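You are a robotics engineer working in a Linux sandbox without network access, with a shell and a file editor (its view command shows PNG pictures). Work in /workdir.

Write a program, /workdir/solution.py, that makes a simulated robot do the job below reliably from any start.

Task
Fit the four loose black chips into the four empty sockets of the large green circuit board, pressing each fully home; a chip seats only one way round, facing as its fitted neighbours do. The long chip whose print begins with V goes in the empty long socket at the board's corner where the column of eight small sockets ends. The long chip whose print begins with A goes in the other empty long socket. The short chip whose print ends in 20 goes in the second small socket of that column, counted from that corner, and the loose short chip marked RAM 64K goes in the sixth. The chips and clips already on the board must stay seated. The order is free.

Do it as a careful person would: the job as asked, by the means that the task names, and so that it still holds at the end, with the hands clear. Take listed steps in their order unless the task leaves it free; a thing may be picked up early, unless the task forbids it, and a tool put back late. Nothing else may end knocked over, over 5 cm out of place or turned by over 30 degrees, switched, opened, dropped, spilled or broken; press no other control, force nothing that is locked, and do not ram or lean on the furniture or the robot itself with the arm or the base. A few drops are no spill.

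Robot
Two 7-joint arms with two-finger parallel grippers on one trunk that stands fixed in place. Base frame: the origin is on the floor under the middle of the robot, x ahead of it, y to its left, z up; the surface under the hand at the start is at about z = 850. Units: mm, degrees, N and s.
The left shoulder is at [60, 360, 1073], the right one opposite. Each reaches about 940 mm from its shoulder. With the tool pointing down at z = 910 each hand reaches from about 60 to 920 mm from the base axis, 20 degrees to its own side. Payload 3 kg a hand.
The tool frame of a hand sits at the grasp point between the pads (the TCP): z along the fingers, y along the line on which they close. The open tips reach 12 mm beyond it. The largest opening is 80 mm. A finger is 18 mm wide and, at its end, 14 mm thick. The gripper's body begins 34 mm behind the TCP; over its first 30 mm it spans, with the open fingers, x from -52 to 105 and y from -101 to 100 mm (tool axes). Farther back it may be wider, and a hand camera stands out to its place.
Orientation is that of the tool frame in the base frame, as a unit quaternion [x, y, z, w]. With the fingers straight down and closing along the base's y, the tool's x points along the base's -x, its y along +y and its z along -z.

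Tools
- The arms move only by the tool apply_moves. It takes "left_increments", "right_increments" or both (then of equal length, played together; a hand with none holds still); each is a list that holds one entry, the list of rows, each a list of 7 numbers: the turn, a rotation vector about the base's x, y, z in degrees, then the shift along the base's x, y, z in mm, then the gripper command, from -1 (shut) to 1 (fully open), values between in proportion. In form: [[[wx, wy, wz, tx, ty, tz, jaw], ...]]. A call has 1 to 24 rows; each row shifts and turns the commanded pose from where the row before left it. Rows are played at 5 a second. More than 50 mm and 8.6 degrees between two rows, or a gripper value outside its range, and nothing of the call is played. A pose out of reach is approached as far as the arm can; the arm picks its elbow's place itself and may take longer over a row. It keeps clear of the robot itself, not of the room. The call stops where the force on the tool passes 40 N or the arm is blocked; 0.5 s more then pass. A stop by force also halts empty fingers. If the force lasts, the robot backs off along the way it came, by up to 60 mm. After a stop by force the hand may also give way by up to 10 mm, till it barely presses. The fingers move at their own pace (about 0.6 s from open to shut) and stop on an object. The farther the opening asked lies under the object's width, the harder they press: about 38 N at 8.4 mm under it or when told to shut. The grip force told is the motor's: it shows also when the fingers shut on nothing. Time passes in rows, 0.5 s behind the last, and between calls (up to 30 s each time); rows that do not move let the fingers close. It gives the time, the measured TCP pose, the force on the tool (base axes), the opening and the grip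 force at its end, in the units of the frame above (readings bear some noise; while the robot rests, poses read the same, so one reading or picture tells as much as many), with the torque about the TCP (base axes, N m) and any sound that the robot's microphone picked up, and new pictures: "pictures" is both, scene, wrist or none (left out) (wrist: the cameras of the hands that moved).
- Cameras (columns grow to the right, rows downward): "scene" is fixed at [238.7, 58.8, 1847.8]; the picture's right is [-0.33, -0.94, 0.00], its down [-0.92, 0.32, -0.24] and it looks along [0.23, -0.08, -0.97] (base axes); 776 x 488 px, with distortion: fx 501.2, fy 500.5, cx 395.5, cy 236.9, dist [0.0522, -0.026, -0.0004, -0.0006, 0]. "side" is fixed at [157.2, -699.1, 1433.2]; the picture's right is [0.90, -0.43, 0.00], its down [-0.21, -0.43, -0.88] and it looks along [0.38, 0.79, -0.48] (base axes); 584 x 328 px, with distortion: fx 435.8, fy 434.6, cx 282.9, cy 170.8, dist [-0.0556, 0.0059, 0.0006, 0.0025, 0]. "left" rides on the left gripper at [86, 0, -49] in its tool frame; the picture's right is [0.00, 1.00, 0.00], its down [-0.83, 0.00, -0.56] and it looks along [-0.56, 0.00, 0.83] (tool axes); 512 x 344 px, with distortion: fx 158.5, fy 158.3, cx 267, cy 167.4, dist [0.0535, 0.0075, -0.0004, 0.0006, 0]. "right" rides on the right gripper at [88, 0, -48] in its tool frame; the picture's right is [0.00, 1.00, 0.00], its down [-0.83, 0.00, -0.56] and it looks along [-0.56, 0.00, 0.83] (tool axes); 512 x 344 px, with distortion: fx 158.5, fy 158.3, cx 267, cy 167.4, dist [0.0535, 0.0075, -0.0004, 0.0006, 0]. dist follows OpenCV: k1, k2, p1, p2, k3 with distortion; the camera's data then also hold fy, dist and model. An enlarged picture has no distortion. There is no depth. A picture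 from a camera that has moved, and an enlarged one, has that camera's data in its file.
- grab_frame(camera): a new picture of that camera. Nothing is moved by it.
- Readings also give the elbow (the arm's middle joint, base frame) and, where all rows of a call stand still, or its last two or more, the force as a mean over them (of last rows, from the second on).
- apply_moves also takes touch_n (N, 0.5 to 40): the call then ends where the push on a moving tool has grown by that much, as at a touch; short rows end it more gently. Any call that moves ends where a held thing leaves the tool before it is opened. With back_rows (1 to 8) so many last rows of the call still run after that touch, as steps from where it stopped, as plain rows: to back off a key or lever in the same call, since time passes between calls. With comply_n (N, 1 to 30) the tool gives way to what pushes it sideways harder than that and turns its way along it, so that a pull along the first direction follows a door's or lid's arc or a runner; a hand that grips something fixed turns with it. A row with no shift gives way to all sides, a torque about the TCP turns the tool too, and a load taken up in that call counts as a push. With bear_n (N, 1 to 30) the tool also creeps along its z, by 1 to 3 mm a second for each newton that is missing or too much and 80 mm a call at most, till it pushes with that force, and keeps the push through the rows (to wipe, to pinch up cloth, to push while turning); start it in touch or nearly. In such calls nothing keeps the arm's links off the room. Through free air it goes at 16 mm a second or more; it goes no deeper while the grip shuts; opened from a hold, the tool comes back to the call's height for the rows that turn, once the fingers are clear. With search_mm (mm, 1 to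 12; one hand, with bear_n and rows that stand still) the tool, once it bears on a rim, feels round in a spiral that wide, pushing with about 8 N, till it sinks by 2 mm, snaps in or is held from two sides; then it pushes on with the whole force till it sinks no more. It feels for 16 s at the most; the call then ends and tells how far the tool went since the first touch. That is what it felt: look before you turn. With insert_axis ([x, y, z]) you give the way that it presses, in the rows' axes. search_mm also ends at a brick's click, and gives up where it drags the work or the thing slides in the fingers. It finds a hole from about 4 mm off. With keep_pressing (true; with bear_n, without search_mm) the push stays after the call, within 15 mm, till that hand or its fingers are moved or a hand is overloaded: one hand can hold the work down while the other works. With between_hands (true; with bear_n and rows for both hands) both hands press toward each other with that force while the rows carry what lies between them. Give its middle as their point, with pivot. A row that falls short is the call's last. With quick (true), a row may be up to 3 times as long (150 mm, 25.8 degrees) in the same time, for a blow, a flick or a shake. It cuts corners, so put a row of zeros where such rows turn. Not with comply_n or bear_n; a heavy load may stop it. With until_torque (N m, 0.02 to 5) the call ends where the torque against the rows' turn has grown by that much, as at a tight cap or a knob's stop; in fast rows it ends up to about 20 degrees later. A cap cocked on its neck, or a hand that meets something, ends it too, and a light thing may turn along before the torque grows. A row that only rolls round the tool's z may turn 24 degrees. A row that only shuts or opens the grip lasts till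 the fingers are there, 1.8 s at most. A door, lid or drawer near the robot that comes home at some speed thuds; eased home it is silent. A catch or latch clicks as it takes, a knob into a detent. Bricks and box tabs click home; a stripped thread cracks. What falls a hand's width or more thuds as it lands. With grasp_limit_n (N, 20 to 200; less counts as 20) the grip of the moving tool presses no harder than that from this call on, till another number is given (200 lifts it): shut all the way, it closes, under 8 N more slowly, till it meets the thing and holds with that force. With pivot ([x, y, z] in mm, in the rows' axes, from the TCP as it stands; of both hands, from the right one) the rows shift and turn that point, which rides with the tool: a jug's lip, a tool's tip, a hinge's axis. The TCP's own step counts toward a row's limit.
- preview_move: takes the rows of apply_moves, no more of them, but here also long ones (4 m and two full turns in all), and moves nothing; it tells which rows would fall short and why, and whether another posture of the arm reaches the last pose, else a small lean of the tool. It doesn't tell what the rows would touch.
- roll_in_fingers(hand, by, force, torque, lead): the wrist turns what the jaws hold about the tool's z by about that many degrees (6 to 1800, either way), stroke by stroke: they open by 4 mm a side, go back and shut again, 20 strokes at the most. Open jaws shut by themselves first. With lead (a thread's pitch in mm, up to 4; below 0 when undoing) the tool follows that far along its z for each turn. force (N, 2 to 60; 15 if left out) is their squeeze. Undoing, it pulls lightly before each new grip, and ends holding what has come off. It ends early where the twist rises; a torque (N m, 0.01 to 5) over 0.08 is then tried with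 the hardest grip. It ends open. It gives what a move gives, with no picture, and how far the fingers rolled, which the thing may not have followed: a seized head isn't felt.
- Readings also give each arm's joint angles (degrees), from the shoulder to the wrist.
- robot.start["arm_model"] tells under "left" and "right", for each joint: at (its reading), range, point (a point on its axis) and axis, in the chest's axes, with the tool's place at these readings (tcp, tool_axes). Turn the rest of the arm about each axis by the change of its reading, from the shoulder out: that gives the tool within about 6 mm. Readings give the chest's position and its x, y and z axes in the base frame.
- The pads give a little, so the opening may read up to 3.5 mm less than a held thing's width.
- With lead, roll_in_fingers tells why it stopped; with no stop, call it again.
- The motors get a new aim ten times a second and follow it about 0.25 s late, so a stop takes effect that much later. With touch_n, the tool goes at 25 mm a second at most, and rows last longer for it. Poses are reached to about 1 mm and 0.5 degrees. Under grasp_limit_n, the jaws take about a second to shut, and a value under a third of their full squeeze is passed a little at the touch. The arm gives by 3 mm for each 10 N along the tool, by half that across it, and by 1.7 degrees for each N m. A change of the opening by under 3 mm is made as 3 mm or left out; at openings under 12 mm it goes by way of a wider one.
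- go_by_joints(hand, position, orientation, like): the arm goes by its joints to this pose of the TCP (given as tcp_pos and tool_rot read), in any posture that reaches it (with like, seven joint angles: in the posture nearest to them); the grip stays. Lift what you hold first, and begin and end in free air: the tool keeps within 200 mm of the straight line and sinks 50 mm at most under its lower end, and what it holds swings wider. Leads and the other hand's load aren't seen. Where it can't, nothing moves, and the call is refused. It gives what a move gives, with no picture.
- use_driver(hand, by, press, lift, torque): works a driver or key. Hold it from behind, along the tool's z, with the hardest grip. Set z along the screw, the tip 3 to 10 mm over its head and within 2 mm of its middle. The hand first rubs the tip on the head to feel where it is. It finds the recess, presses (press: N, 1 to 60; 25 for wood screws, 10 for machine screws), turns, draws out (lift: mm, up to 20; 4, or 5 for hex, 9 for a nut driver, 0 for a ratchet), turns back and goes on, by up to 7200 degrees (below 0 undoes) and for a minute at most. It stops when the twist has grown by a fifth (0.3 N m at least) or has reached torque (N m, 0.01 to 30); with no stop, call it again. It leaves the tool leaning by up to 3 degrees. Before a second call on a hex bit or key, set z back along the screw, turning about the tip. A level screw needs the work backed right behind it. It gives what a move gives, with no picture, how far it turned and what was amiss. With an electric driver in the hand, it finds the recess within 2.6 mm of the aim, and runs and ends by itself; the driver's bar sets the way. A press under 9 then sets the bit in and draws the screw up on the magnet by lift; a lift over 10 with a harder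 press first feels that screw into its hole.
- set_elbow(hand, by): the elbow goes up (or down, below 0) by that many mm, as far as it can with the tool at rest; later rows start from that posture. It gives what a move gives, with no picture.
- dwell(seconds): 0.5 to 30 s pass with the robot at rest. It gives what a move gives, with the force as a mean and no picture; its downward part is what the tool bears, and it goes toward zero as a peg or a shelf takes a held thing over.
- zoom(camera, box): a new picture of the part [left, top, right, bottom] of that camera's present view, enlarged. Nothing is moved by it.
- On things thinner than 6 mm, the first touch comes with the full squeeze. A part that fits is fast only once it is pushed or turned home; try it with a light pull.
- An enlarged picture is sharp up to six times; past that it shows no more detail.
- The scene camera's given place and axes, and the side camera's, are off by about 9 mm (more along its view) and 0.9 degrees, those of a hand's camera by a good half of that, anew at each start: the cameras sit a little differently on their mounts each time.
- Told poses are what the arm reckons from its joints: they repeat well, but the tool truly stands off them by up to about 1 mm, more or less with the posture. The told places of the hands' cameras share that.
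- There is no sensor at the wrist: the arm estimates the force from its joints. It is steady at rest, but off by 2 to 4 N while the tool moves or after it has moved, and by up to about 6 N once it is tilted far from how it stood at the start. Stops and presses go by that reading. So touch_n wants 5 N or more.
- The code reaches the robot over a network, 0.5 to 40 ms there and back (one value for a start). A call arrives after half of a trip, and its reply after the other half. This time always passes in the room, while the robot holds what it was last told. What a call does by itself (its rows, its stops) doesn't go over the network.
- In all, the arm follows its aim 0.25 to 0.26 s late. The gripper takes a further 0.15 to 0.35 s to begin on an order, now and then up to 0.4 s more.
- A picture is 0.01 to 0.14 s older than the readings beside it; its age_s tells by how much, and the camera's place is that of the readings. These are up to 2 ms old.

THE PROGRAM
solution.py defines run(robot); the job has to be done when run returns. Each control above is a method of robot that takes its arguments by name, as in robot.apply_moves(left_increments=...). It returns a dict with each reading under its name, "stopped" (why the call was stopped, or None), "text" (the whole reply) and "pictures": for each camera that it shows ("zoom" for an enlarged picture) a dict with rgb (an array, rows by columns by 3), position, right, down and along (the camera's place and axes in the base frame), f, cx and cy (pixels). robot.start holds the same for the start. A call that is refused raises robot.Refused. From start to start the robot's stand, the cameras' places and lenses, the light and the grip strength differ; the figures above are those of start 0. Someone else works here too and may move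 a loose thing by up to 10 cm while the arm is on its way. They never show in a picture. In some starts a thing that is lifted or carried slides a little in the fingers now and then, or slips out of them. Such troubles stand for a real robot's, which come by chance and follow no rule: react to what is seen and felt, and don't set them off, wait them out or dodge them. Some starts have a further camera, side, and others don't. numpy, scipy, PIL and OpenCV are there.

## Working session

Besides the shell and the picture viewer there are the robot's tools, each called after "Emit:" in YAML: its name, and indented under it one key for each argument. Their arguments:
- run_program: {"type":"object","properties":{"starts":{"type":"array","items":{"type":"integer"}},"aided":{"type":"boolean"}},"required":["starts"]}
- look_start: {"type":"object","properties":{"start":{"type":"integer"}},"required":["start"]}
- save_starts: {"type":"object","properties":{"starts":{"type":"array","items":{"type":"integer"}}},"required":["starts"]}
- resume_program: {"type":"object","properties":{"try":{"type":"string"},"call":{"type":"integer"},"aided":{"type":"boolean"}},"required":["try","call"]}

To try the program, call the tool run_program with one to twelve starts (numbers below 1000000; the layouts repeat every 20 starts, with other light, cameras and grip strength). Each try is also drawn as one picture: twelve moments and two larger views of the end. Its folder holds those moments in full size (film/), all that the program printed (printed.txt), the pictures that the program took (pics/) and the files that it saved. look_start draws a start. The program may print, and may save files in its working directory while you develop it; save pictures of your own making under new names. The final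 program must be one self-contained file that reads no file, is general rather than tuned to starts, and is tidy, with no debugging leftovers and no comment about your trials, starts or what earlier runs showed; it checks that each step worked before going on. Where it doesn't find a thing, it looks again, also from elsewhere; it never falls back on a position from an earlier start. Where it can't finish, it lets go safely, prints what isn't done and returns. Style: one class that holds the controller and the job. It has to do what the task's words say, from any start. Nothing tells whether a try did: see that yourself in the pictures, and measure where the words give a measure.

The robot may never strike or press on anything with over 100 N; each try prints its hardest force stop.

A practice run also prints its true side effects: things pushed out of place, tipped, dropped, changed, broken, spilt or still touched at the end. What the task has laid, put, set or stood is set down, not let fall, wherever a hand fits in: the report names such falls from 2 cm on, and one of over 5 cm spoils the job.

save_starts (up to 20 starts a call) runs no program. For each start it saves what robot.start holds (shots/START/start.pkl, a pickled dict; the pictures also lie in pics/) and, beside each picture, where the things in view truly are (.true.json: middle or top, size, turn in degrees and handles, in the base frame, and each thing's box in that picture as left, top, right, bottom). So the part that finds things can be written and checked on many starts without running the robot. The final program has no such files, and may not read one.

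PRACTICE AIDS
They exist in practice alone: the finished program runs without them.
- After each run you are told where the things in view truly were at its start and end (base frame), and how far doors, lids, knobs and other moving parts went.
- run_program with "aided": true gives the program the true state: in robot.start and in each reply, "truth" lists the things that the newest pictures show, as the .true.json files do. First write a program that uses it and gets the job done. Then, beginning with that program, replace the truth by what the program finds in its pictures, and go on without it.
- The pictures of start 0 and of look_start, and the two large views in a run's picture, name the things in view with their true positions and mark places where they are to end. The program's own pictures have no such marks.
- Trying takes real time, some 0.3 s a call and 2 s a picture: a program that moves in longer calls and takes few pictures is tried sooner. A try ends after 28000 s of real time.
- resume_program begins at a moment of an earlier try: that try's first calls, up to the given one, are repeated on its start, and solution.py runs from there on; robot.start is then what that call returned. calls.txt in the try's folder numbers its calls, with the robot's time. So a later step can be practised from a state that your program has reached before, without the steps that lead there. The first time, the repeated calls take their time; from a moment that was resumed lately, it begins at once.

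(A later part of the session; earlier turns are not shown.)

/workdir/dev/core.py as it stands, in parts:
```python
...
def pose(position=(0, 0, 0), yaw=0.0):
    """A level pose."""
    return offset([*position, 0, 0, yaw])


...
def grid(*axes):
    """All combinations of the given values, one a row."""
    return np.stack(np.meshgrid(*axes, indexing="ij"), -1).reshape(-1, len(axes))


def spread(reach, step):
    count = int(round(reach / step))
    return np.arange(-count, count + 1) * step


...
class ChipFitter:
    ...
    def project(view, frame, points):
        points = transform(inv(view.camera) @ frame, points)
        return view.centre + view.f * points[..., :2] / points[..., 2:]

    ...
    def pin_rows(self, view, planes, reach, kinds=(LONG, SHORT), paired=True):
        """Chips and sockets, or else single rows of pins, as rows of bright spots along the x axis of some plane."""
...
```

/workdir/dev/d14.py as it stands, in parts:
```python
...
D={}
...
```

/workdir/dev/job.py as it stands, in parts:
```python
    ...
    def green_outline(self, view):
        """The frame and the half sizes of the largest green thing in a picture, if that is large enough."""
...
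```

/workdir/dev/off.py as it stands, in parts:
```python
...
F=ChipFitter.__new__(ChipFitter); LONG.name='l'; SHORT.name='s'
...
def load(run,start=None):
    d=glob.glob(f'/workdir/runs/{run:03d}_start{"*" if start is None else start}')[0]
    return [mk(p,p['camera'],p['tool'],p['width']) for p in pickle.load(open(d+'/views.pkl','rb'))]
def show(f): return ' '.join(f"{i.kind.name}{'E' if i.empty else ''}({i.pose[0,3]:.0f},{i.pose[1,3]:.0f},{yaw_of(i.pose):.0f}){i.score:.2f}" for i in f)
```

```bash
cd /workdir; sed -n 283,291p dev/core.py; cat -n dev/job.py | sed -n 1,280p
```

```text
        square = np.array([(-1, -1, 0), (-1, 1, 0), (1, 1, 0), (1, -1, 0), (-1, -1, 0)]) * (0.7, 0.61, 0)
        contacts = grid((np.arange(kind.pins) - (kind.pins - 1) / 2) * PITCH, (-kind.contacts, kind.contacts), [0])
        edges = [contact + square[side:side + 2] for contact in contacts for side in range(4)]
        return self.make_model([(1, (0, 0, 1), edges)])

    def chip_model(self, kind):
        pins = (np.arange(kind.pins) - (kind.pins - 1) / 2) * PITCH
        y, end, half = kind.span, kind.length, kind.width - 0.2
        top, under, tip = -kind.shoulder, -kind.body, -kind.height
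     1	
     2	    # ---------------------------------------------------------------- measuring
     3	
     4	    def calibrate(self):
     5	        """Correct the camera's place on the hand by where it sees the finger pads; tell whether they were clear."""
     6	        for doubt, step in ((18, 0.4), (1, 0.2)):
     7	            view = self.look(self.tool() @ pose((PAD_FACE, 0, 0)), (0, 24 + doubt, 10))
     8	            model = self.pad_model(view.width)
     9	            pads = self.align(view, model, [view.tool], self.ray_shifts(view, view.tool, doubt, doubt, step))
    10	            pads, quality = self.refine(view, model, pads, (9, 9, 9, 0.3, 0.01, 0.3))
    11	            if quality < 0.6:
    12	                return False
    13	            self.mount[self.hand] = inv(pads) @ view.camera
    14	        return True
    15	
    16	    def stance(self, frame, across):
    17	        """The level frame at a chip or socket that heads the easier of the two ways in which the hand can grip."""
    18	        return pose(frame[:3, 3], self.wrist_yaw(yaw_of(frame) + (0 if across else 90), 180))
    19	
    20	    def hover(self, stance, behind):
    21	        """Bring the hand's camera close over a frame and that far behind it."""
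    22	        self.travel(stance @ pose((-behind, 0, 112) - (DOWN @ self.mount[self.hand])[:3, 3]) @ DOWN)
    23	
    24	    def fit(self, view, thing, guess):
    25	        """The pose of a chip or empty socket near a guess, and the share of its edges that agree with the picture."""
    26	        kind = thing.kind
    27	        model = self.socket_model(kind) if thing.empty else self.chip_model(kind)
    28	        play = (2, 2, 2, 0.3, 0.3, 2) if thing.empty else (2, 2, 2, 2, 2, 2)
    29	        frames = [guess @ pose(yaw=yaw) for yaw in spread(72, 12) / kind.length]
    30	        frame = self.align(view, model, frames, self.ray_shifts(view, guess, 1.25, 3.75, 0.25))
    31	        frame = self.refine(view, model, frame, play)[0]
    32	        frame = self.align(view, model, [frame], np.outer(spread(PITCH, PITCH), frame[:3, 0]))
    33	        return self.refine(view, model, frame, play)
    34	
    35	    def locate(self, thing, doubt=0):
    36	        """Measure a chip or empty socket within doubt mm of its supposed place; give the picture if it is there."""
    37	        kind, sink = thing.kind, 0 if thing.empty else thing.kind.shoulder
    38	        view = self.look(thing.pose, (kind.length + doubt + 2, kind.span + doubt + 2, 4))
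    39	        guesses = [thing.pose]
    40	        if doubt:
    41	            planes = [level(thing.pose) @ pose((0, 0, -sink), yaw) for yaw in spread(8, 2)]
    42	            finds = self.pin_rows(view, planes, kind.length + doubt + 6, [kind])
    43	            guesses += [raised(find.pose, sink) for find in finds if apart(find.pose, thing.pose) < doubt][:2]
    44	        frame, quality = max((self.fit(view, thing, guess) for guess in guesses), key=lambda entry: entry[1])
    45	        if quality < 0.6:
    46	            return None
    47	        thing.pose = frame
    48	        return view
    49	
    50	    def possible_poses(self, kind, patch):
    51	        """The poses, likeliest first, in which a chip may lie at a patch: upright, tilted, on its side or its back."""
    52	        self.hover(self.stance(patch, False), 60)
    53	        view = self.look(patch, (kind.length + 8, kind.span + 10, 6))
    54	        model, step, fits = self.chip_model(kind), 25 / kind.length, []
    55	        planes = [patch @ pose((0, 0, rise), yaw) @ leaned(lean)
    56	                  for rise, yaw, lean in grid(spread(12, 2 * step), spread(12 * step, step), spread(24, 6 * step))]
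    57	        rows = self.pin_rows(view, planes, kind.length + 14, [kind], paired=False)
    58	        for row in [row for row in rows if apart(row.pose, patch) < kind.span + 10][:6]:
    59	            frames = [row.pose @ pose(yaw=yaw) @ leaned(lean) @ rolled(roll) @ pose((0, -kind.span, 2))
    60	                      for yaw, lean, roll in grid((0, 180), spread(6 * step, 3 * step), range(-30, 211, 12))]
    61	            guess = self.align(view, model, frames, self.ray_shifts(view, row.pose, 2.4, 2.4 * step, 0.4))
    62	            frame, quality = self.fit(view, row, guess)
    63	            if quality > 0.6:
    64	                fits.append(((quality - 0.5) * len(self.visible(view, model, frame).edges), frame))
    65	        return [frame for _, frame in sorted(fits, key=lambda entry: -entry[0])]
    66	
    67	    def examine(self, chip):
    68	        """Look at an upright chip from close above to measure it and see how it faces; give the picture if so."""
    69	        for behind in (20, 45):
    70	            self.hover(self.stance(chip.pose, chip.kind.across), behind)
    71	            seen = SimpleNamespace(**vars(chip))
    72	            view = self.locate(seen, 6)
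    73	            sign = self.notch_sign(view, seen.kind, seen.pose) if view else 0
    74	            if abs(sign) > 0.3:
    75	                chip.pose = seen.pose @ pose(yaw=0 if sign > 0 else 180)
    76	                return view
    77	        return None
    78	
    79	    def identify(self, chip):
    80	        """Examine a loose chip and hand it to the task that names its print; tell whether the print was clear."""
    81	        view = self.examine(chip)
    82	        if not view or self.is_known(chip):
    83	            return False
    84	        lines = self.print_lines(view, chip.kind, chip.pose)
    85	        (other, _), (best, mark) = sorted((self.likeness(lines, mark, at_end), mark)
    86	                                          for mark, (kind, at_end) in MARKS.items() if kind is chip.kind)
    87	        if best < max(0.45, other + 0.1):
    88	            return False
    89	        self.tasks[mark].chip = chip
    90	        return True
    91	
    92	    def measure_hold(self, chip):
    93	        """Measure how a chip sits in the fingers; tell whether that is deep and straight enough to fit it."""
    94	        kind, model, tool = chip.kind, self.chip_model(chip.kind), self.tool()
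    95	        view = self.look(raised(tool @ chip.hold, -4), (kind.length + 3, kind.span + 3, 7))
    96	        middle = pose(chip.hold[:3, 3])
    97	        frames = [tool @ middle @ leaned(lean) @ inv(middle) @ chip.hold
    98	                  for lean in spread(6, 0.5 if kind is LONG else 3)]
    99	        shifts = grid(spread(1.2, 0.2), spread(0.8, 0.2), np.arange(-1, 5, 0.2)) @ tool[:3, :3].T
   100	        frame, quality = self.refine(view, model, self.align(view, model, frames, shifts), (2, 2, 2, 3, 3, 1))
   101	        if quality < 0.5:
   102	            return False
   103	        chip.hold = inv(tool) @ frame
   104	        return chip.hold[2, 3] < TIP - 1 and tilt_of(frame) < 5
   105	
   106	    # ---------------------------------------------------------------- the board
   107	
   108	    def green_outline(self, view):
   109	        """The frame and the half sizes of the largest green thing in a picture, if that is large enough."""
   110	        green = (self.greenness(cv2.GaussianBlur(view.rgb, (0, 0), 1.5)) > 0.12).astype(np.uint8)
   111	        gap = int(16 * view.f / (view.camera[2, 3] - BOARD)) | 1
   112	        green = cv2.morphologyEx(green, cv2.MORPH_CLOSE, np.ones((gap, gap)))
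   113	        patches = cv2.findContours(green, cv2.RETR_EXTERNAL, cv2.CHAIN_APPROX_SIMPLE)[0]
   114	        if not patches:
   115	            return None
   116	        flat = (max(patches, key=cv2.contourArea)[:, 0] - view.centre) / view.f
   117	        rays = flat @ view.camera[:3, :2].T + view.camera[:3, 2]
   118	        points = view.camera[:2, 3] + rays[:, :2] * (BOARD - view.camera[2, 3]) / rays[:, 2:]
   119	        middle, size, yaw = cv2.minAreaRect(points.astype(np.float32))
   120	        if min(size) < 120:
   121	            return None
   122	        return SimpleNamespace(pose=pose((*middle, BOARD), yaw), half=np.array(size) / 2)
   123	
   124	    def scan_area(self, area):
   125	        """Scan an area, each time from the same place; the first scan is kept to be compared with later ones."""
   126	        self.choose_hand(area.pose)
   127	        self.travel(area.pose @ pose((30 + area.aside[0], area.aside[1], 230)) @ leaned(15) @ DOWN)
   128	        view = self.scan(area.pose[:3, 3], area.reach)
   129	        area.first = area.first or view
   130	        return view
   131	
   132	    def bench_areas(self):
   133	        """Areas that cover the bench within reach twice over, starting with the one in front of the board."""
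   134	        front = self.board.pose[0, 3] - abs(self.board.pose[0, :2]) @ self.board.half - 160
   135	        steps = sorted((step for step in grid(spread(4, 1), spread(2, 1)) if step.sum() % 2 == 0), key=norm)
   136	        return [SimpleNamespace(pose=pose((x, y, BENCH + 6)), reach=np.array([135, 198]), aside=(0, 0), first=None)
   137	                for x, y in np.array(steps) * (100, 165) + (front, 0) if 200 < x < 780]
   138	
   139	    @staticmethod
   140	    def find_column(parts):
   141	        """The eight small sockets, filled or not, that stand side by side at even steps."""
   142	        short = [part for part in parts if part.kind is SHORT and part.score > 0.6]
   143	        places = np.array([part.pose[:2, 3] for part in short])
   144	        best, column = 6.4, None
   145	        for first, last in combinations(short, 2):
   146	            along, across = abs((inv(first.pose) @ last.pose)[:2, 3])
   147	            if along < 10 and 10.5 < across / 7 < 16:
   148	                gaps = norm(np.linspace(first.pose[:2, 3], last.pose[:2, 3], 8)[:, None] - places, axis=2)
   149	                members = [short[index] for index in gaps.argmin(1)]
   150	                score = sum(member.score for member in members)
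   151	                if gaps.min(1).max() < 3.5 and score > best:
   152	                    best, column = score, members
   153	        return column
   154	
   155	    def name_sockets(self, parts):
   156	        """For each mark, its socket and the fitted chips of its kind, nearest first; nothing if they don't add up."""
   157	        column = self.find_column(parts)
   158	        long = [part for part in parts if part.kind is LONG and part.score > 0.75]
   159	        if not column or not long:
   160	            return {}
   161	        _, corner, way = min((apart(part.pose, column[::way][0].pose), index, way)
   162	                             for index, part in enumerate(long) for way in (1, -1))
   163	        others = [part for part in long if part.empty and part is not long[corner]]
   164	        sockets = dict(zip(MARKS, [long[corner], column[::way][1], column[::way][5], *others]))
   165	        for socket in sockets.values():
   166	            fitted = [part for part in (long if socket.kind is LONG else column)
   167	                      if all(part is not other for other in sockets.values())]
   168	            socket.neighbours = sorted(fitted, key=lambda part: apart(part.pose, socket.pose))[:3]
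   169	        return sockets
   170	
   171	    def survey_board(self):
   172	        """Find the board and the sockets still to be filled; tell whether that worked."""
   173	        for camera, aside in (("scene", (0, 0)), ("scene", (-25, 50)), ("left", (15, -50)), ("right", (-50, 0))):
   174	            self.park()
   175	            picture = self.robot.grab_frame(camera=camera)["pictures"][camera]
   176	            rough = self.green_outline(self.make_view(picture, self.camera_pose(picture)))
   177	            if not rough:
   178	                continue
   179	            area = SimpleNamespace(pose=pose(rough.pose[:3, 3]), reach=abs(rough.pose[:2, :2]) @ rough.half + 60,
   180	                                   aside=aside, first=None)
   181	            view = self.scan_area(area)
   182	            board = self.green_outline(view) or rough
   183	            planes = [board.pose @ pose(yaw=yaw) for yaw in grid(spread(5, 1), (0, 90)).sum(1)]
   184	            board.parts = self.pin_rows(view, planes, board.half.max() + 20)
   185	            sockets = self.name_sockets(board.parts)
   186	            if all(task.mark in sockets for task in self.open_tasks()):
   187	                self.board = board
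   188	                self.areas = [area, *self.bench_areas()]
   189	                for task in self.open_tasks():
   190	                    task.socket, task.free_place = sockets[task.mark], self.areas[1].pose
   191	                    task.socket.empty, task.socket.faced = True, False
   192	                return True
   193	        return False
   194	
   195	    def follow_board(self, part, before):
   196	        """Shift the board and its other parts by as much as a part was found to lie off its supposed place."""
   197	        shift = pose((*(part.pose - before)[:2, 3], 0))
   198	        for other in (self.board, *self.board.parts):
   199	            if other is not part:
   200	                other.pose = shift @ other.pose
   201	
   202	    def measure_socket(self, socket):
   203	        """Measure an empty socket and find how it faces; tell whether that worked."""
   204	        self.choose_hand(socket.pose)
   205	        before = socket.pose
   206	        for place in ((30, 0, 48), (50, 0, 65)):
   207	            self.travel(self.stance(before, socket.kind.across) @ pose(place) @ DOWN)
   208	            if self.locate(socket, 6):
   209	                socket.pose = level(socket.pose)
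   210	                self.follow_board(socket, before)
   211	                socket.faced = socket.faced or self.face_socket(socket)
   212	                return socket.faced
   213	        return False
   214	
   215	    def face_socket(self, socket):
   216	        """Turn a socket's frame to face as most of its fitted neighbours do; tell whether they showed a way."""
   217	        votes = 0
   218	        for neighbour in socket.neighbours:
   219	            if abs(votes) < 2 and self.examine(neighbour):
   220	                votes += np.sign(neighbour.pose[:3, 0] @ socket.pose[:3, 0])
   221	        socket.pose = socket.pose @ pose(yaw=180 if votes < 0 else 0)
   222	        return votes != 0
   223	
   224	    def on_board(self, frame, margin=12):
   225	        return (abs((inv(self.board.pose) @ frame)[:2, 3]) < self.board.half + margin).all()
   226	
   227	    def way_off_board(self, frame):
   228	        """The direction from a place on the board to its nearest edge, and how far it is till clear of that edge."""
   229	        place = (inv(self.board.pose) @ frame)[:2, 3]
   230	        gaps = self.board.half + 25 - abs(place)
   231	        axis = gaps.argmin()
   232	        return self.board.pose[:3, axis] * np.sign(place[axis]), gaps[axis]
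   233	
   234	    # ---------------------------------------------------------------- looking for the loose chips
   235	
   236	    def open_tasks(self):
   237	        return [task for task in self.tasks.values() if not task.done]
   238	
   239	    def known_chips(self):
   240	        """The chips that are fitted on the board, and the loose ones whose places are known."""
   241	        return ([part for part in self.board.parts if not part.empty and part.score > 0.6]
   242	                + [task.chip for task in self.open_tasks() if task.chip])
   243	
   244	    def is_known(self, chip):
   245	        return any(other.kind is chip.kind and apart(other.pose, chip.pose) < 5
   246	                   and chip.pose[2, 3] < other.pose[2, 3] + 4.5
   247	                   and abs(wrap(yaw_of(other.pose) - yaw_of(chip.pose), 180)) < 7 for other in self.known_chips())
   248	
   249	    @staticmethod
   250	    def lose(task, place):
   251	        """Note that a task's chip has to be looked for again, starting from a place."""
   252	        task.chip, task.last_place = None, pose((*place[:2, 3], BENCH + 6), yaw_of(place))
   253	
   254	    def inspect(self, task, patch):
   255	        """Look closely at a patch. An upright chip there is read; a tumbled one is taken for the one sought."""
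   256	        self.choose_hand(task.socket.pose)
   257	        for frame in self.possible_poses(task.kind, patch):
   258	            opposed = frame[:3, 0] @ task.socket.pose[:3, 0] < 0
   259	            chip = SimpleNamespace(kind=task.kind, pose=frame @ pose(yaw=180 if opposed else 0), empty=False)
   260	            if self.is_known(chip):
   261	                continue
   262	            if tilt_of(frame) < 12 and self.identify(chip):
   263	                return
   264	            if tilt_of(frame) >= 12 or self.on_board(frame) and not self.is_known(chip):
   265	                task.chip = chip
   266	                return
   267	
   268	    def search_area(self, task, area):
   269	        """Scan an area, and look at what is new in it and at the chips that stand there off the board."""
   270	        view = self.scan_area(area)
   271	        if view is not area.first and task.last_place is not None:
   272	            for patch in sorted(self.new_patches(area, view, task.kind), key=lambda at: apart(at, task.last_place))[:4]:
   273	                self.inspect(task, patch)
   274	                if task.chip:
   275	                    return
   276	        finds = self.pin_rows(view, [area.pose @ pose(yaw=yaw) for yaw in range(0, 180, 2)], norm(area.reach))
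   277	        for find in [find for find in finds if find.score > 0.6 and not (find.empty or self.on_board(find.pose))][:8]:
   278	            if not self.is_known(find) and any(one.kind is find.kind and not one.chip for one in self.open_tasks()):
   279	                self.identify(find)
   280	
```

```bash
cd /workdir; cat -n dev/job.py | sed -n 281,530p; cat dev/log.py; cat dev/sum.sh; cat dev/off.py; cat dev/d14.py
```

```text
   281	    def find_chip(self, task):
   282	        """Look for a task's chip where it was last, then in areas farther and farther off; tell whether it is found."""
   283	        place = task.free_place
   284	        if task.last_place is not None:
   285	            place = task.last_place
   286	            if not self.on_board(place):
   287	                self.inspect(task, place)
   288	
   289	        def remoteness(area):
   290	            return norm(np.maximum(abs(place - area.pose)[:2, 3] - area.reach + 50, 0)) + (0 if area.first else 100)
   291	
   292	        for area in sorted(self.areas, key=remoteness):
   293	            if not task.chip:
   294	                self.search_area(task, area)
   295	        return task.chip is not None
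   296	
   297	    # ---------------------------------------------------------------- handling
   298	
   299	    @staticmethod
   300	    def rate_grip(grip, faces, obstacles):
   301	        """How well the pads cover two faces of a chip, and how well the fingers keep off the points around it."""
   302	        faces = [transform(inv(grip), face) for face in faces]
   303	        cover = min(((abs(face[:, 0]) < PAD_FACE) & (face[:, 2] < TIP - 0.7)).sum() for face in faces) / 2
   304	        half = abs(faces[0][:, 1]).max()
   305	        x, y, z = transform(inv(grip), obstacles).T
   306	        gap = np.max([abs(x) - PAD_FACE, z - TIP, half - 1.5 - abs(y), abs(y) - half - 18], axis=0).min(initial=1.5)
   307	        return min(cover, 20) + 6 * gap if gap > 0.3 and cover > 3 else -np.inf
   308	
   309	    def plan_grip(self, task):
   310	        """The best tool pose to grip a chip, with whether it grips across; nothing if other chips leave no room.
   311	
   312	        Over the board the hand leans outward, away from the tall parts. On the open bench it leans against the roll
   313	        of a tumbled chip, which can then be laid down more nearly upright.
   314	        """
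   315	        chip, kind, options = task.chip, task.kind, []
   316	        near = [other for other in self.known_chips()
   317	                if other is not chip and apart(other.pose, chip.pose) < kind.length + other.kind.length + 15]
   318	        for other in near:
   319	            self.locate(other, 4)
   320	        obstacles = np.vstack([np.empty((0, 3))] + [transform(other.pose, solid(other.kind)) for other in near])
   321	        points = solid(kind)
   322	        body = transform(chip.pose, points)
   323	        middle, floor, leans = pose(body.mean(0)), body[:, 2].min(), (0,)
   324	        if self.on_board(chip.pose):
   325	            middle = middle @ offset([0, 0, 0, *5 * np.cross((0, 0, 1), self.way_off_board(chip.pose)[0])])
   326	            floor, leans = max(floor, BOARD - 5), (0, -12, 12)
   327	        elif tilt_of(chip.pose) > 45 and not self.on_board(chip.pose, 110):
   328	            leans = (np.clip(-righting(inv(self.stance(chip.pose, False)) @ chip.pose), -20, 35),)
   329	        for across in (False, True) if tilt_of(chip.pose) < 25 else (False,):
   330	            axis = points[:, int(across)]
   331	            faces = body[axis == axis.min()], body[axis == axis.max()]
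   332	            heading = middle @ pose(yaw=yaw_of(self.stance(chip.pose, across)))
   333	            for lean, slide, rise in product(leans, spread(kind.length + 4, 1.5), (0, -1.5, 1, 2)):
   334	                grip = heading @ pose((slide, 0, 0)) @ leaned(lean) @ pose((0, 0, TIP)) @ DOWN
   335	                depth = max(middle[2, 3] + kind.height / 2 - kind.grip + rise, floor + 1.5)
   336	                grip = raised(grip, depth - transform(grip, PROFILE)[:, 2].min())
   337	                cost = (0.1 * abs(lean) + 0.2 * abs(slide) + abs(rise) + 3 * (across != kind.across)
   338	                        + 10 * task.failed_grips.count((across, lean)))
   339	                options.append((self.rate_grip(grip, faces, obstacles) - cost, grip, across, lean))
   340	        score, grip, across, lean = max(options, key=lambda option: option[0])
   341	        return SimpleNamespace(pose=grip, across=across, lean=lean) if score > -np.inf else None
   342	
   343	    def comes_free(self):
   344	        """Lift what is gripped a little, and tell whether the board and its chips stayed behind; else put it back."""
   345	        start, patterns = self.tool(), []
   346	        for lift in (0, 5):
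   347	            self.move(raised(start, lift), step=2)
   348	            patterns.append(self.detail(self.look(self.tool() @ pose((10, 0, TIP)), (30, 45, 0)).gray).ravel())
   349	        if self.sound == "pop" or np.corrcoef(*patterns)[0, 1] > 0.6:
   350	            self.lower(raised(start, -20), force=PRESS_FORCE if self.sound == "pop" else TOUCH_FORCE)
   351	            return False
   352	        return True
   353	
   354	    def pick(self, chip, grip):
   355	        """Grip a chip and lift it; tell whether it is held."""
   356	        size, tight = 2 * (chip.kind.contacts if grip.across else chip.kind.length), self.on_board(chip.pose)
   357	        self.opening = size + (8 if tight else 14)
   358	        self.travel(raised(grip.pose, 14))
   359	        self.lower(grip.pose, step=2.5)
   360	        if not tight and tilt_of(chip.pose) < 12:
   361	            self.locate(chip)
   362	        chip.hold = inv(self.tool()) @ chip.pose
   363	        chip.hold[1, 3] -= transform(chip.hold, (0, 0, -chip.kind.height / 2))[1]
   364	        if norm((self.tool() - grip.pose)[:3, 3]) > 3:
   365	            return False
   366	        self.set_jaws(0)
   367	        if abs(self.width() - size) > 3.5 or tight and not self.comes_free():
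   368	            self.let_go()
   369	            return False
   370	        return self.carry(chip, self.tool(), step=8)
   371	
   372	    @staticmethod
   373	    def at_height(chip, tool, height):
   374	        """The tool pose, raised or lowered till the lowest point of the hand and its chip is at a height."""
   375	        points = np.vstack([PROFILE, transform(chip.hold, solid(chip.kind))])
   376	        return raised(tool, height - transform(tool, points)[:, 2].min())
   377	
   378	    def carry(self, chip, *goals, step=18):
   379	        """Take the held chip through tool poses, just over the parts on the board; tell whether it is still held."""
   380	        self.move(*[self.at_height(chip, goal, BOARD + 9) for goal in goals], step=step, rest=2)
   381	        return self.holding()
   382	
   383	    def let_go(self):
   384	        self.set_jaws(self.width() + 5)
   385	        self.move(raised(self.tool(), 20), step=8, rest=0)
   386	
   387	    def lay_down(self, task):
   388	        """Set the held chip on a free place, as nearly upright and facing like its socket as the hand allows."""
   389	        chip = task.chip
   390	        attitude = leaned(np.clip(righting(DOWN @ chip.hold), -20, 55)) @ DOWN
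   391	        yaw = self.wrist_yaw(yaw_of(task.socket.pose) - yaw_of(attitude @ chip.hold))
   392	        way = [pose(task.free_place[:3, 3], yaw) @ attitude]
   393	        if self.on_board(self.tool()):
   394	            outward, gap = self.way_off_board(self.tool())
   395	            way.insert(0, pose(outward * gap) @ self.tool())
   396	        if self.carry(chip, *way):
   397	            self.lower(self.at_height(chip, way[-1], BENCH - 3), step=1.5)
   398	            self.let_go()
   399	
   400	    def set_on_socket(self, task):
   401	        """Bring the held chip in from the nearest edge of the board and set it on its socket; tell if it is there."""
   402	        chip, socket = task.chip, task.socket
   403	        if not self.measure_hold(chip):
   404	            return False
   405	        goal = socket.pose @ inv(chip.hold)
   406	        if abs(wrap(yaw_of(goal @ DOWN) - yaw_of(self.stance(socket.pose, task.kind.across)))) > 45:
   407	            return False
   408	        outward, gap = self.way_off_board(socket.pose)
   409	        entry = pose(outward * gap) @ goal
   410	        abreast = pose(outward * max((entry - self.tool())[:3, 3] @ outward, 0)) @ self.tool()
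   411	        if not (self.carry(chip, abreast, entry) and self.measure_hold(chip)):
   412	            return False
   413	        if not self.locate(SimpleNamespace(**vars(socket))):
   414	            return False
   415	        goal = socket.pose @ inv(chip.hold)
   416	        goal[2, 3] = socket.pose[2, 3] + task.kind.room + TIP
   417	        if not self.carry(chip, goal):
   418	            return False
   419	        self.move(raised(goal, 4), step=3)
   420	        self.lower(goal)
   421	        self.let_go()
   422	        chip.pose = raised(socket.pose, SEATED)
   423	        return True
   424	
   425	    def bring(self, task, direct):
   426	        """Pick a chip up and set it on its socket, or else on a free place; tell whether it is on the socket."""
   427	        chip, grip = task.chip, self.plan_grip(task)
   428	        if not grip:
   429	            self.lose(task, chip.pose)
   430	            return False
   431	        if not self.pick(chip, grip):
   432	            task.failed_grips.append((grip.across, grip.lean))
   433	        elif direct and self.set_on_socket(task):
   434	            return True
   435	        elif self.holding():
   436	            self.lay_down(task)
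   437	            task.failed_grips = []
   438	        self.lose(task, self.tool() @ chip.hold)
   439	        return False
   440	
   441	    @staticmethod
   442	    def in_socket(task):
   443	        """Whether the chip sits in its socket the right way round; if a press has failed, it has to sit truer."""
   444	        error, slack = inv(raised(task.socket.pose, SEATED)) @ task.chip.pose, 0.6 if task.failed_presses else 1
   445	        return (abs(error[:3, 3]) < (2.2 * slack, 1.9 * slack, 2)).all() and norm(turn_of(error)) < 7 * slack
   446	
   447	    def press(self, task):
   448	        """Press the chip home with an edge of the shut fingers, which spares its neighbours; tell if it snapped in."""
   449	        self.opening = 0
   450	        heading = yaw_of(self.stance(task.socket.pose, task.kind.across))
   451	        for along in (0, 0.4, -0.4):
   452	            middle = transform(task.chip.pose, (along * task.kind.length, 0, 0))
   453	            edge = pose(middle, heading) @ leaned(7) @ pose((-PAD_FACE, 0, TIP)) @ DOWN
   454	            self.move(raised(edge, 25), raised(edge, 8))
   455	            self.lower(raised(edge, -4))
   456	            if abs(self.tool()[2, 3] - edge[2, 3]) < 2.5:
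   457	                self.lower(raised(self.tool(), -20), force=PRESS_FORCE)
   458	            self.move(raised(self.tool(), 20), step=8, rest=0)
   459	            if self.sound == "snap":
   460	                return True
   461	        return False
   462	
   463	    # ---------------------------------------------------------------- the job
   464	
   465	    def prepare(self, task):
   466	        """Measure the socket, then make sure that the chip still lies where it did; tell whether both are there."""
   467	        if not (self.measure_socket(task.socket) or self.survey_board() and self.measure_socket(task.socket)):
   468	            return False
   469	        chip = task.chip
   470	        self.lose(task, chip.pose)
   471	        self.identify(chip)
   472	        if not self.on_board(chip.pose, 110):
   473	            task.free_place = chip.pose
   474	        return task.chip is not None
   475	
   476	    def attempt(self, task):
   477	        """Bring a chip on from wherever it lies: into its socket, or to where it can be gripped better."""
   478	        self.sound = None
   479	        if not self.in_socket(task):
   480	            direct = tilt_of(task.chip.pose) < 12 and not self.on_board(task.chip.pose)
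   481	            if direct and not self.prepare(task) or not self.bring(task, direct):
   482	                return
   483	            task.failed_presses = 0
   484	            if self.sound != "snap" and self.examine(task.chip) and not self.in_socket(task):
   485	                return
   486	        if self.press(task):
   487	            task.done, task.socket.empty, task.socket.pose = True, False, raised(task.socket.pose, SEATED)
   488	            return
   489	        task.failed_presses += 1
   490	        neighbour = task.socket.neighbours[0]
   491	        before = neighbour.pose
   492	        if self.examine(neighbour):
   493	            self.follow_board(neighbour, before)
   494	        if not self.examine(task.chip):
   495	            self.lose(task, task.chip.pose)
   496	
   497	    def work_on(self, task):
   498	        """Go on with a chip till it is seated, can't be found or won't go in."""
   499	        for _ in range(8):
   500	            if task.done or task.failed_presses > 1 or not (task.chip or self.find_chip(task)):
   501	                return
   502	            self.attempt(task)
   503	
   504	    def run(self):
   505	        try:
   506	            for self.hand in SIDE:
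   507	                self.opening = 20
   508	                for yaw in (0, 40, -40):
   509	                    self.park(yaw)
   510	                    if self.calibrate():
   511	                        break
   512	            if self.survey_board():
   513	                for task in self.open_tasks() * 2:
   514	                    self.work_on(task)
   515	                    if task.chip:
   516	                        self.lose(task, task.chip.pose)
   517	        except self.robot.Refused as refusal:
   518	            print(f"Stopped, because the robot refused a call: {refusal}")
   519	            if self.holding():
   520	                self.lower(raised(self.tool(), -40), step=1.5)
   521	                self.let_go()
   522	        self.park()
   523	        for task in self.open_tasks():
   524	            print(f'Not done: the chip marked "{task.mark}" is not seated in its socket.')
   525	
   526	
   527	def run(robot):
   528	    ChipFitter(robot).run()


# ======== dev only ========
import pickle, time, traceback
np.set_printoptions(precision=1, suppress=True, linewidth=200)
def lv(T): return '['+' '.join(f'{a:.1f}' for a in np.r_[T[:3,3],turn_of(inv(level(T))@T)[:2],yaw_of(T)])+']'
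def brief(a):
    if isinstance(a,np.ndarray): return lv(a) if a.shape==(4,4) else str(a)
    if isinstance(a,SimpleNamespace):
        if hasattr(a,'rgb'): return 'view'
        if hasattr(a,'mark'): return a.mark
        if hasattr(a,'pins'): return 'LS'[a.pins==8]
        return (brief(a.kind) if hasattr(a,'kind') else str(getattr(a,'half','')))+lv(a.pose)
    if isinstance(a,float): return f'{a:.2f}'
    if isinstance(a,dict): return ' '.join(k+':'+brief(v) for k,v in a.items())
    if isinstance(a,(tuple,list)): return ','.join(map(brief,a[:6])) if not(len(a) and isinstance(a[0],np.ndarray) and a[0].size>16) else f'{len(a)}x'
    return str(a)
class Logged(ChipFitter):
    def __init__(s,robot):
        super().__init__(robot); s.views=[]; s.out=open('log.txt','w'); s.t0=time.time(); s.depth=0
    def log(s,*a): print(f"{s.state['clock']:.0f}|{time.time()-s.t0:.0f}|v{len(s.views)-1}"+' '*s.depth,*a,file=s.out,flush=True)
    def make_view(s,*a):
        v=super().make_view(*a); s.views.append(v); return v
    def scan(s,*a):
        n=len(s.views); v=super().scan(*a); s.views[n:]=[v]; return v
    def play(s,steps,**o):
        r=super().play(steps,**o); st=s.state; h=s.hand
        s.log('play',h[0],len(steps),*o.values(),lv(s.tool()@DOWN),'F',st[h+'_contact_force'],'w',s.width(),(st['stopped'] or '').replace('the force on the tool','F').split('): ')[-1][:30].upper(),'HEARD '+st['heard'] if st.get('heard') else ''); return r
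    def refine(s,view,model,frame,play):
        T,q=super().refine(view,model,frame,play); s.q=q; return T,q
    def measure_hold(s,chip):
        r=super().measure_hold(chip); s.log('hold',r,lv(DOWN@chip.hold),f'q{s.q:.2f}'); return r
    def let_go(s):
        t=s.cur; s.log('let_go',lv(inv(t.socket.pose)@s.tool()@t.chip.hold)); return super().let_go()
    def work_on(s,t): s.cur=t; return super().work_on(t)
    def plan_grip(s,t):
        g=super().plan_grip(t); s.log('plan_grip',brief(t.chip),f'tilt {tilt_of(t.chip.pose):.0f}',g and (lv(g.pose@DOWN),g.across,float(g.lean))); return g
    def dump(s):
        s.out.flush()
        pickle.dump([dict(rgb=v.rgb,f=v.f,cx=v.centre[0],cy=v.centre[1],camera=v.camera,tool=v.tool,width=v.width) for v in s.views],open('views.pkl','wb'))
def _wrap(name,before):
    f=getattr(ChipFitter,name)
    def g(s,*a,**k):
        t=brief(a[1:2] if name=='fit' else a[:1] if name=='pick' else () if name in('name_sockets','notch_sign') else a)
        if before: s.log('>>',name,t)
        s.depth+=1
        try: r=getattr(super(Logged,s),name)(*a,**k)
        finally: s.depth-=1
        s.log(name,t,'=',brief(r)); return r
    setattr(Logged,name,g)
for n in 'calibrate fit locate notch_sign likeness green_outline name_sockets survey_board measure_socket find_chip pick lay_down set_on_socket in_socket press attempt new_patches possible_poses comes_free search_area face_socket identify'.split(): _wrap(n,n in('attempt',))
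def run(robot):
    s=Dev(robot)
    try: s.run()
    finally: s.dump()
Dev=Logged
#!/bin/sh
# sum.sh RUN [start]: the key lines of the logs
for d in /workdir/runs/$1_start${2:-*}; do echo "== $d $(tail -1 $d/log.txt | cut -d' ' -f1) $(cat $d/printed.txt | tail -3)"; grep -E ">>|HEARD|let_go|= False|= None|LEFT THE|LIMIT|BLOCK|hold " $d/log.txt | grep -v "attempt.*= None" | sed -E 's/ +/ /g; s/\|[0-9]+\|/|/; s/F \[.*w /w /; s/F CHANGED BY AS MUCH AS WAS AS/T/' | cut -c1-130; done
import sys,pickle,time,glob; sys.path.insert(0,'/workdir/dev')
exec(open('/workdir/dev/core.py').read()+open('/workdir/dev/job.py').read())
from mont import mont
np.set_printoptions(precision=2,suppress=True,linewidth=170)
F=ChipFitter.__new__(ChipFitter); LONG.name='l'; SHORT.name='s'
def vec(T): return np.r_[T[:3,3],turn_of(T)]
def lv(T): return np.r_[T[:3,3],turn_of(inv(level(T))@T)[:2],yaw_of(T)]
def mk(p,camera,tool,width):
    return ChipFitter.make_view(SimpleNamespace(tool=lambda:tool,width=lambda:width),p,camera)
def toolof(p):
    T=pose(p['tcp']); T[:3,:3]=Rotation.from_quat(p['quat']).as_matrix(); return T
def V(p,mount): return mk(p,toolof(p)@mount,toolof(p),p['width'])
def draw(v,items,k=1,gamma=.6):
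    I=cv2.resize((255*(v.rgb/255.)**gamma).astype(np.uint8),None,fx=k,fy=k,interpolation=cv2.INTER_CUBIC if k>=1 else cv2.INTER_AREA)
    for M,T,*c in items:
        for a,b in F.project(v,T,F.visible(v,M,T).edges):
            cv2.line(I,tuple(np.int32(((a+.5)*k-.5)*16)),tuple(np.int32(((b+.5)*k-.5)*16)),c[0] if c else (255,60,0),1,cv2.LINE_AA,4)
    return I
def load(run,start=None):
    d=glob.glob(f'/workdir/runs/{run:03d}_start{"*" if start is None else start}')[0]
    return [mk(p,p['camera'],p['tool'],p['width']) for p in pickle.load(open(d+'/views.pkl','rb'))]
def show(f): return ' '.join(f"{i.kind.name}{'E' if i.empty else ''}({i.pose[0,3]:.0f},{i.pose[1,3]:.0f},{yaw_of(i.pose):.0f}){i.score:.2f}" for i in f)
exec(open('/workdir/dev/off.py').read())
D={}
for st in (0,1,2,5,7,8):
    vs=load(14,st); d=SimpleNamespace(close=[])
    for l in open(f'/workdir/runs/014_start{st}/log.txt'):
        i=int(l.split()[0].split('v')[1])
        if 'BEFORE' in l: d.before=vs[i]
        if 'AFTER' in l: d.after=vs[i]
        if 'CLOSE' in l:
            p=np.array(l.split('[')[1].split(']')[0].split(),float); yaw,tilt=map(float,l.split(']')[1].split())
            d.close.append(SimpleNamespace(view=vs[i],p=p,yaw=yaw,tilt=tilt,name=l.split()[2],kind=SHORT if 'memory' in l else LONG))
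    D[st]=d
```

```bash
cd /workdir; cat > /tmp/a.py <<'E'
exec(open('/workdir/dev/d14.py').read())
d=D[0]; v=d.before
b=F.green_outline(v)
planes=[b.pose@pose(yaw=y) for y in grid(spread(5,1),(0,90)).sum(1)]
parts=F.pin_rows(v,planes,b.half.max()+20)
print(show(parts))
I=(255*(v.rgb/255.)**.7).astype(np.uint8).copy()
for p in parts:
    if p.score>.6:
        c=F.project(v,p.pose,np.array([(-1,-1,0),(-1,1,0),(1,1,0),(1,-1,0)])*(p.kind.length,p.kind.span,0))
        cv2.polylines(I,[np.int32(c)],True,(255,255,0) if p.empty else (255,0,0),1)
print(I.shape)
cv2.imwrite('view/a.png',I[150:-150,100:-100,::-1])
E
python /tmp/a.py; cat dev/x5.py; python -c "
import json;d=json.load(open('/workdir/shots/0/pics/000_scene.true.json'))
for t in d if isinstance(d,list) else d.get('things',d): print(str(t)[:170])"
```

```text
sE(667,86,90)1.00 sE(718,87,89)1.00 s(732,87,92)1.00 s(705,88,90)1.00 lE(621,51,90)1.00 s(746,86,88)1.00 sE(725,87,92)1.00 s(679,88,89)1.00 s(660,-174,179)1.00 s(695,19,87)1.00 s(679,23,88)1.00 s(653,88,91)0.99 l(622,-76,90)0.99 s(618,91,86)0.97 s(688,-56,180)0.96 l(622,-11,90)0.96 l(622,-140,90)0.95 lE(655,-142,91)0.95 s(644,60,88)0.95 s(692,88,89)0.94 s(652,60,93)0.93 s(673,59,89)0.91 s(714,-80,94)0.91 s(688,58,89)0.89 s(688,-173,178)0.88 sE(680,58,88)0.88 s(619,-173,-179)0.87 s(685,-205,-177)0.86 s(659,55,88)0.86 s(667,61,94)0.86 sE(699,88,90)0.84 s(605,-200,178)0.82 s(686,-2,89)0.81 s(647,-205,180)0.81 s(694,-145,92)0.80 s(679,-73,89)0.79 s(672,-73,89)0.79 s(693,-157,90)0.78 sE(686,21,91)0.76 s(671,-140,177)0.76 s(673,-206,-178)0.75 s(673,-132,-178)0.75 s(657,-205,178)0.75 s(616,-201,-178)0.75 s(678,-124,180)0.73 s(686,88,92)0.73 sE(676,-148,175)0.71 s(739,87,89)0.71 sE(678,-154,-179)0.71 s(696,-2,180)0.70 l(723,-162,89)0.68 s(696,-17,87)0.66 s(666,-74,-179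)0.66 sE(670,-213,-177)0.66 sE(633,62,94)0.66 s(685,-76,90)0.65 s(660,-56,178)0.64 sE(679,-146,176)0.63 s(730,47,87)0.61 s(713,-67,88)0.58 s(789,-89,90)0.58 l(679,74,88)0.58 s(699,2,178)0.57 s(789,-132,90)0.56 s(699,-77,92)0.55 s(841,73,-177)0.55 s(671,-137,175)0.55 s(701,24,178)0.54 l(692,8,92)0.53 s(694,-74,-179)0.53 l(743,-154,92)0.52 s(707,-77,85)0.51 s(644,-202,89)0.51 s(674,23,180)0.50 s(789,-107,89)0.50 l(684,43,86)0.49 s(675,-220,175)0.49 s(712,-58,93)0.49 s(734,47,85)0.49 s(715,-220,-176)0.48 sE(666,-63,-175)0.48 s(732,-200,175)0.48 sE(701,20,-179)0.47 s(691,-30,180)0.47 s(789,-122,91)0.47 sE(733,-161,85)0.46
(1760, 1200, 3)
class Dev(Logged):
    def run(s):
        rng=np.random.default_rng(int(abs(s.lens['scene']['position'][0])*1000))
        truth={}; zoom=s.robot.zoom
        class R:
            def __getattr__(_,n): return getattr(real,n)
            def zoom(_,**k):
                r=real.zoom(**k)
                t=r.get('truth') or []
                for x in (t if isinstance(t,list) else t.get('things',[t])): truth[len(truth)]=x
                return r
        real=s.robot; s.robot=R()
        for s.hand in SIDE:
            s.opening=20; s.park(); s.calibrate()
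        s.opening=34; s.survey_board()
        area=(pose(s.board.pose[:3,3]),abs(s.board.pose[:2,:2])@s.board.half+40)
        s.choose_hand(area[0]); s.scan_from_above(*area); s.log('BEFORE')
        for t in s.tasks.values():
            for _ in range(3):
                if s.find_chip(t):
                    s.choose_hand(t.socket.pose)
                    if s.pick(t.chip): break
            c=t.chip; aside=s.beside_board(t.socket.pose)
            goal=pose(t.socket.pose[:3,3],yaw_of(s.tool()@DOWN))@DOWN; entry=pose(aside)@goal
            behind=max((entry-s.tool())[:3,3]@aside/(aside@aside),0)
            if not s.carry(c,pose(aside*behind)@s.tool(),entry): s.log('EARLY'); continue
            wild=rng.random()<.6
            at=pose(aside*rng.uniform(0.05,.75)+wild*np.r_[rng.uniform(-9,9,2),0])@goal@pose(yaw=wild*rng.uniform(-25,25))
            s.carry(c,at); s.log('DROP',t.mark,wild,lv(s.tool()))
            s.opening=s.width()+12; u=-aside/norm(aside)
            s.play([[0]*6]*2); s.move(raised(s.tool(),30))
        s.opening=34
        s.choose_hand(area[0]); truth.clear(); s.scan_from_above(*area); s.log('AFTER')
        pickle.dump(dict(truth),open('truth.pkl','wb'))
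        eye=(s.tool()@s.mount[s.hand])[:3,3]; top=s.tool()
        places={x['name']:x for x in truth.values() if x.get('name') in('video chip','sound chip','spare memory chip','U11 memory chip')}
        for n,x in places.items():
            p=np.array(x['centre'],float); k=SHORT if 'memory' in n else LONG
            s.travel(pose((p-eye)*(1-140/(eye-p)[2]))@top); s.look(pose(p),(k.length+8,k.length+8,4)); s.log('CLOSE',n,p,x['yaw'],x['tilt'])
{'name': 'circuit board', 'centre': [693.0, -66.0, 865.0], 'size': [367.0, 208.0, 27.0], 'yaw': -90.0, 'tilt': 0, 'foot_top_z': [852.0, 879.0], 'box': [270, 66, 443, 206]
{'name': 'sound chip', 'centre': [450.0, -50.0, 854.0], 'size': [52.0, 15.0, 7.0], 'yaw': -90.0, 'tilt': 0, 'foot_top_z': [850.0, 857.0], 'box': [392, 236, 419, 252]}
{'name': 'processor chip', 'centre': [622.0, -76.0, 861.0], 'size': [52.0, 15.0, 7.0], 'yaw': -90.0, 'tilt': 0, 'foot_top_z': [858.0, 865.0], 'box': [376, 155, 396, 168]}
{'name': 'display chip', 'centre': [622.0, -13.0, 861.0], 'size': [52.0, 15.0, 7.0], 'yaw': -90.0, 'tilt': 0, 'foot_top_z': [858.0, 865.0], 'box': [346, 164, 371, 178]}
{'name': 'test key', 'centre': [592.0, 280.0, 878.0], 'handles': [[592.0, 280.0, 879.0]], 'moves': 'slides', 'axis': [0.0, 0.0, -1.0], 'now': -0.0, 'shut_open': [0.0, 2.0
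{'name': 'video chip', 'centre': [450.0, 50.0, 854.0], 'size': [52.0, 15.0, 7.0], 'yaw': -90.0, 'tilt': 0, 'foot_top_z': [850.0, 857.0], 'box': [343, 253, 371, 268]}
{'name': 'spare memory chip', 'centre': [470.0, 150.0, 853.0], 'size': [20.0, 8.0, 7.0], 'yaw': -90.0, 'tilt': 0, 'foot_top_z': [850.0, 857.0], 'box': [299, 264, 311, 272
{'name': 'red crocodile clip', 'centre': [712.0, -8.0, 886.0], 'size': [14.0, 13.0, 36.0], 'yaw': -90.0, 'tilt': 0, 'foot_top_z': [868.0, 904.0], 'box': [337, 122, 346, 1
{'name': 'memory chip tester', 'centre': [618.0, 310.0, 872.0], 'size': [100.0, 135.0, 44.0], 'yaw': -90.0, 'tilt': 0, 'foot_top_z': [850.0, 894.0]}
{'name': 'block battery', 'centre': [670.0, 319.0, 888.0], 'size': [45.0, 26.0, 17.0], 'yaw': -90.0, 'tilt': 0, 'foot_top_z': [879.0, 896.0]}
{'name': 'red banana plug', 'centre': [566.0, -395.0, 855.0], 'size': [10.0, 10.0, 30.0], 'yaw': 63.0, 'tilt': 90, 'foot_top_z': [850.0, 860.0]}
{'name': 'U11 memory chip', 'centre': [400.0, 110.0, 853.0], 'size': [20.0, 8.0, 7.0], 'yaw': -90.0, 'tilt': 0, 'foot_top_z': [850.0, 857.0], 'box': [331, 291, 342, 299]}
{'name': 'silicone work mat', 'centre': [738.0, -62.0, 852.0], 'size': [549.0, 356.0, 5.0], 'yaw': -91.0, 'tilt': 0, 'foot_top_z': [850.0, 855.0], 'box': [212, 9, 467, 23
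{'name': 'red test probe', 'centre': [534.0, -416.0, 856.0], 'size': [122.0, 13.0, 13.0], 'yaw': -90.0, 'tilt': 1, 'foot_top_z': [848.0, 864.0]}
{'name': 'U16 memory chip', 'centre': [654.0, 86.0, 861.0], 'size': [20.0, 8.0, 7.0], 'yaw': -90.0, 'tilt': 0, 'foot_top_z': [858.0, 864.0], 'box': [302, 169, 313, 176]}
{'name': 'black banana plug', 'centre': [638.0, -395.0, 855.0], 'size': [10.0, 10.0, 30.0], 'yaw': 82.0, 'tilt': 90, 'foot_top_z': [850.0, 860.0]}
```

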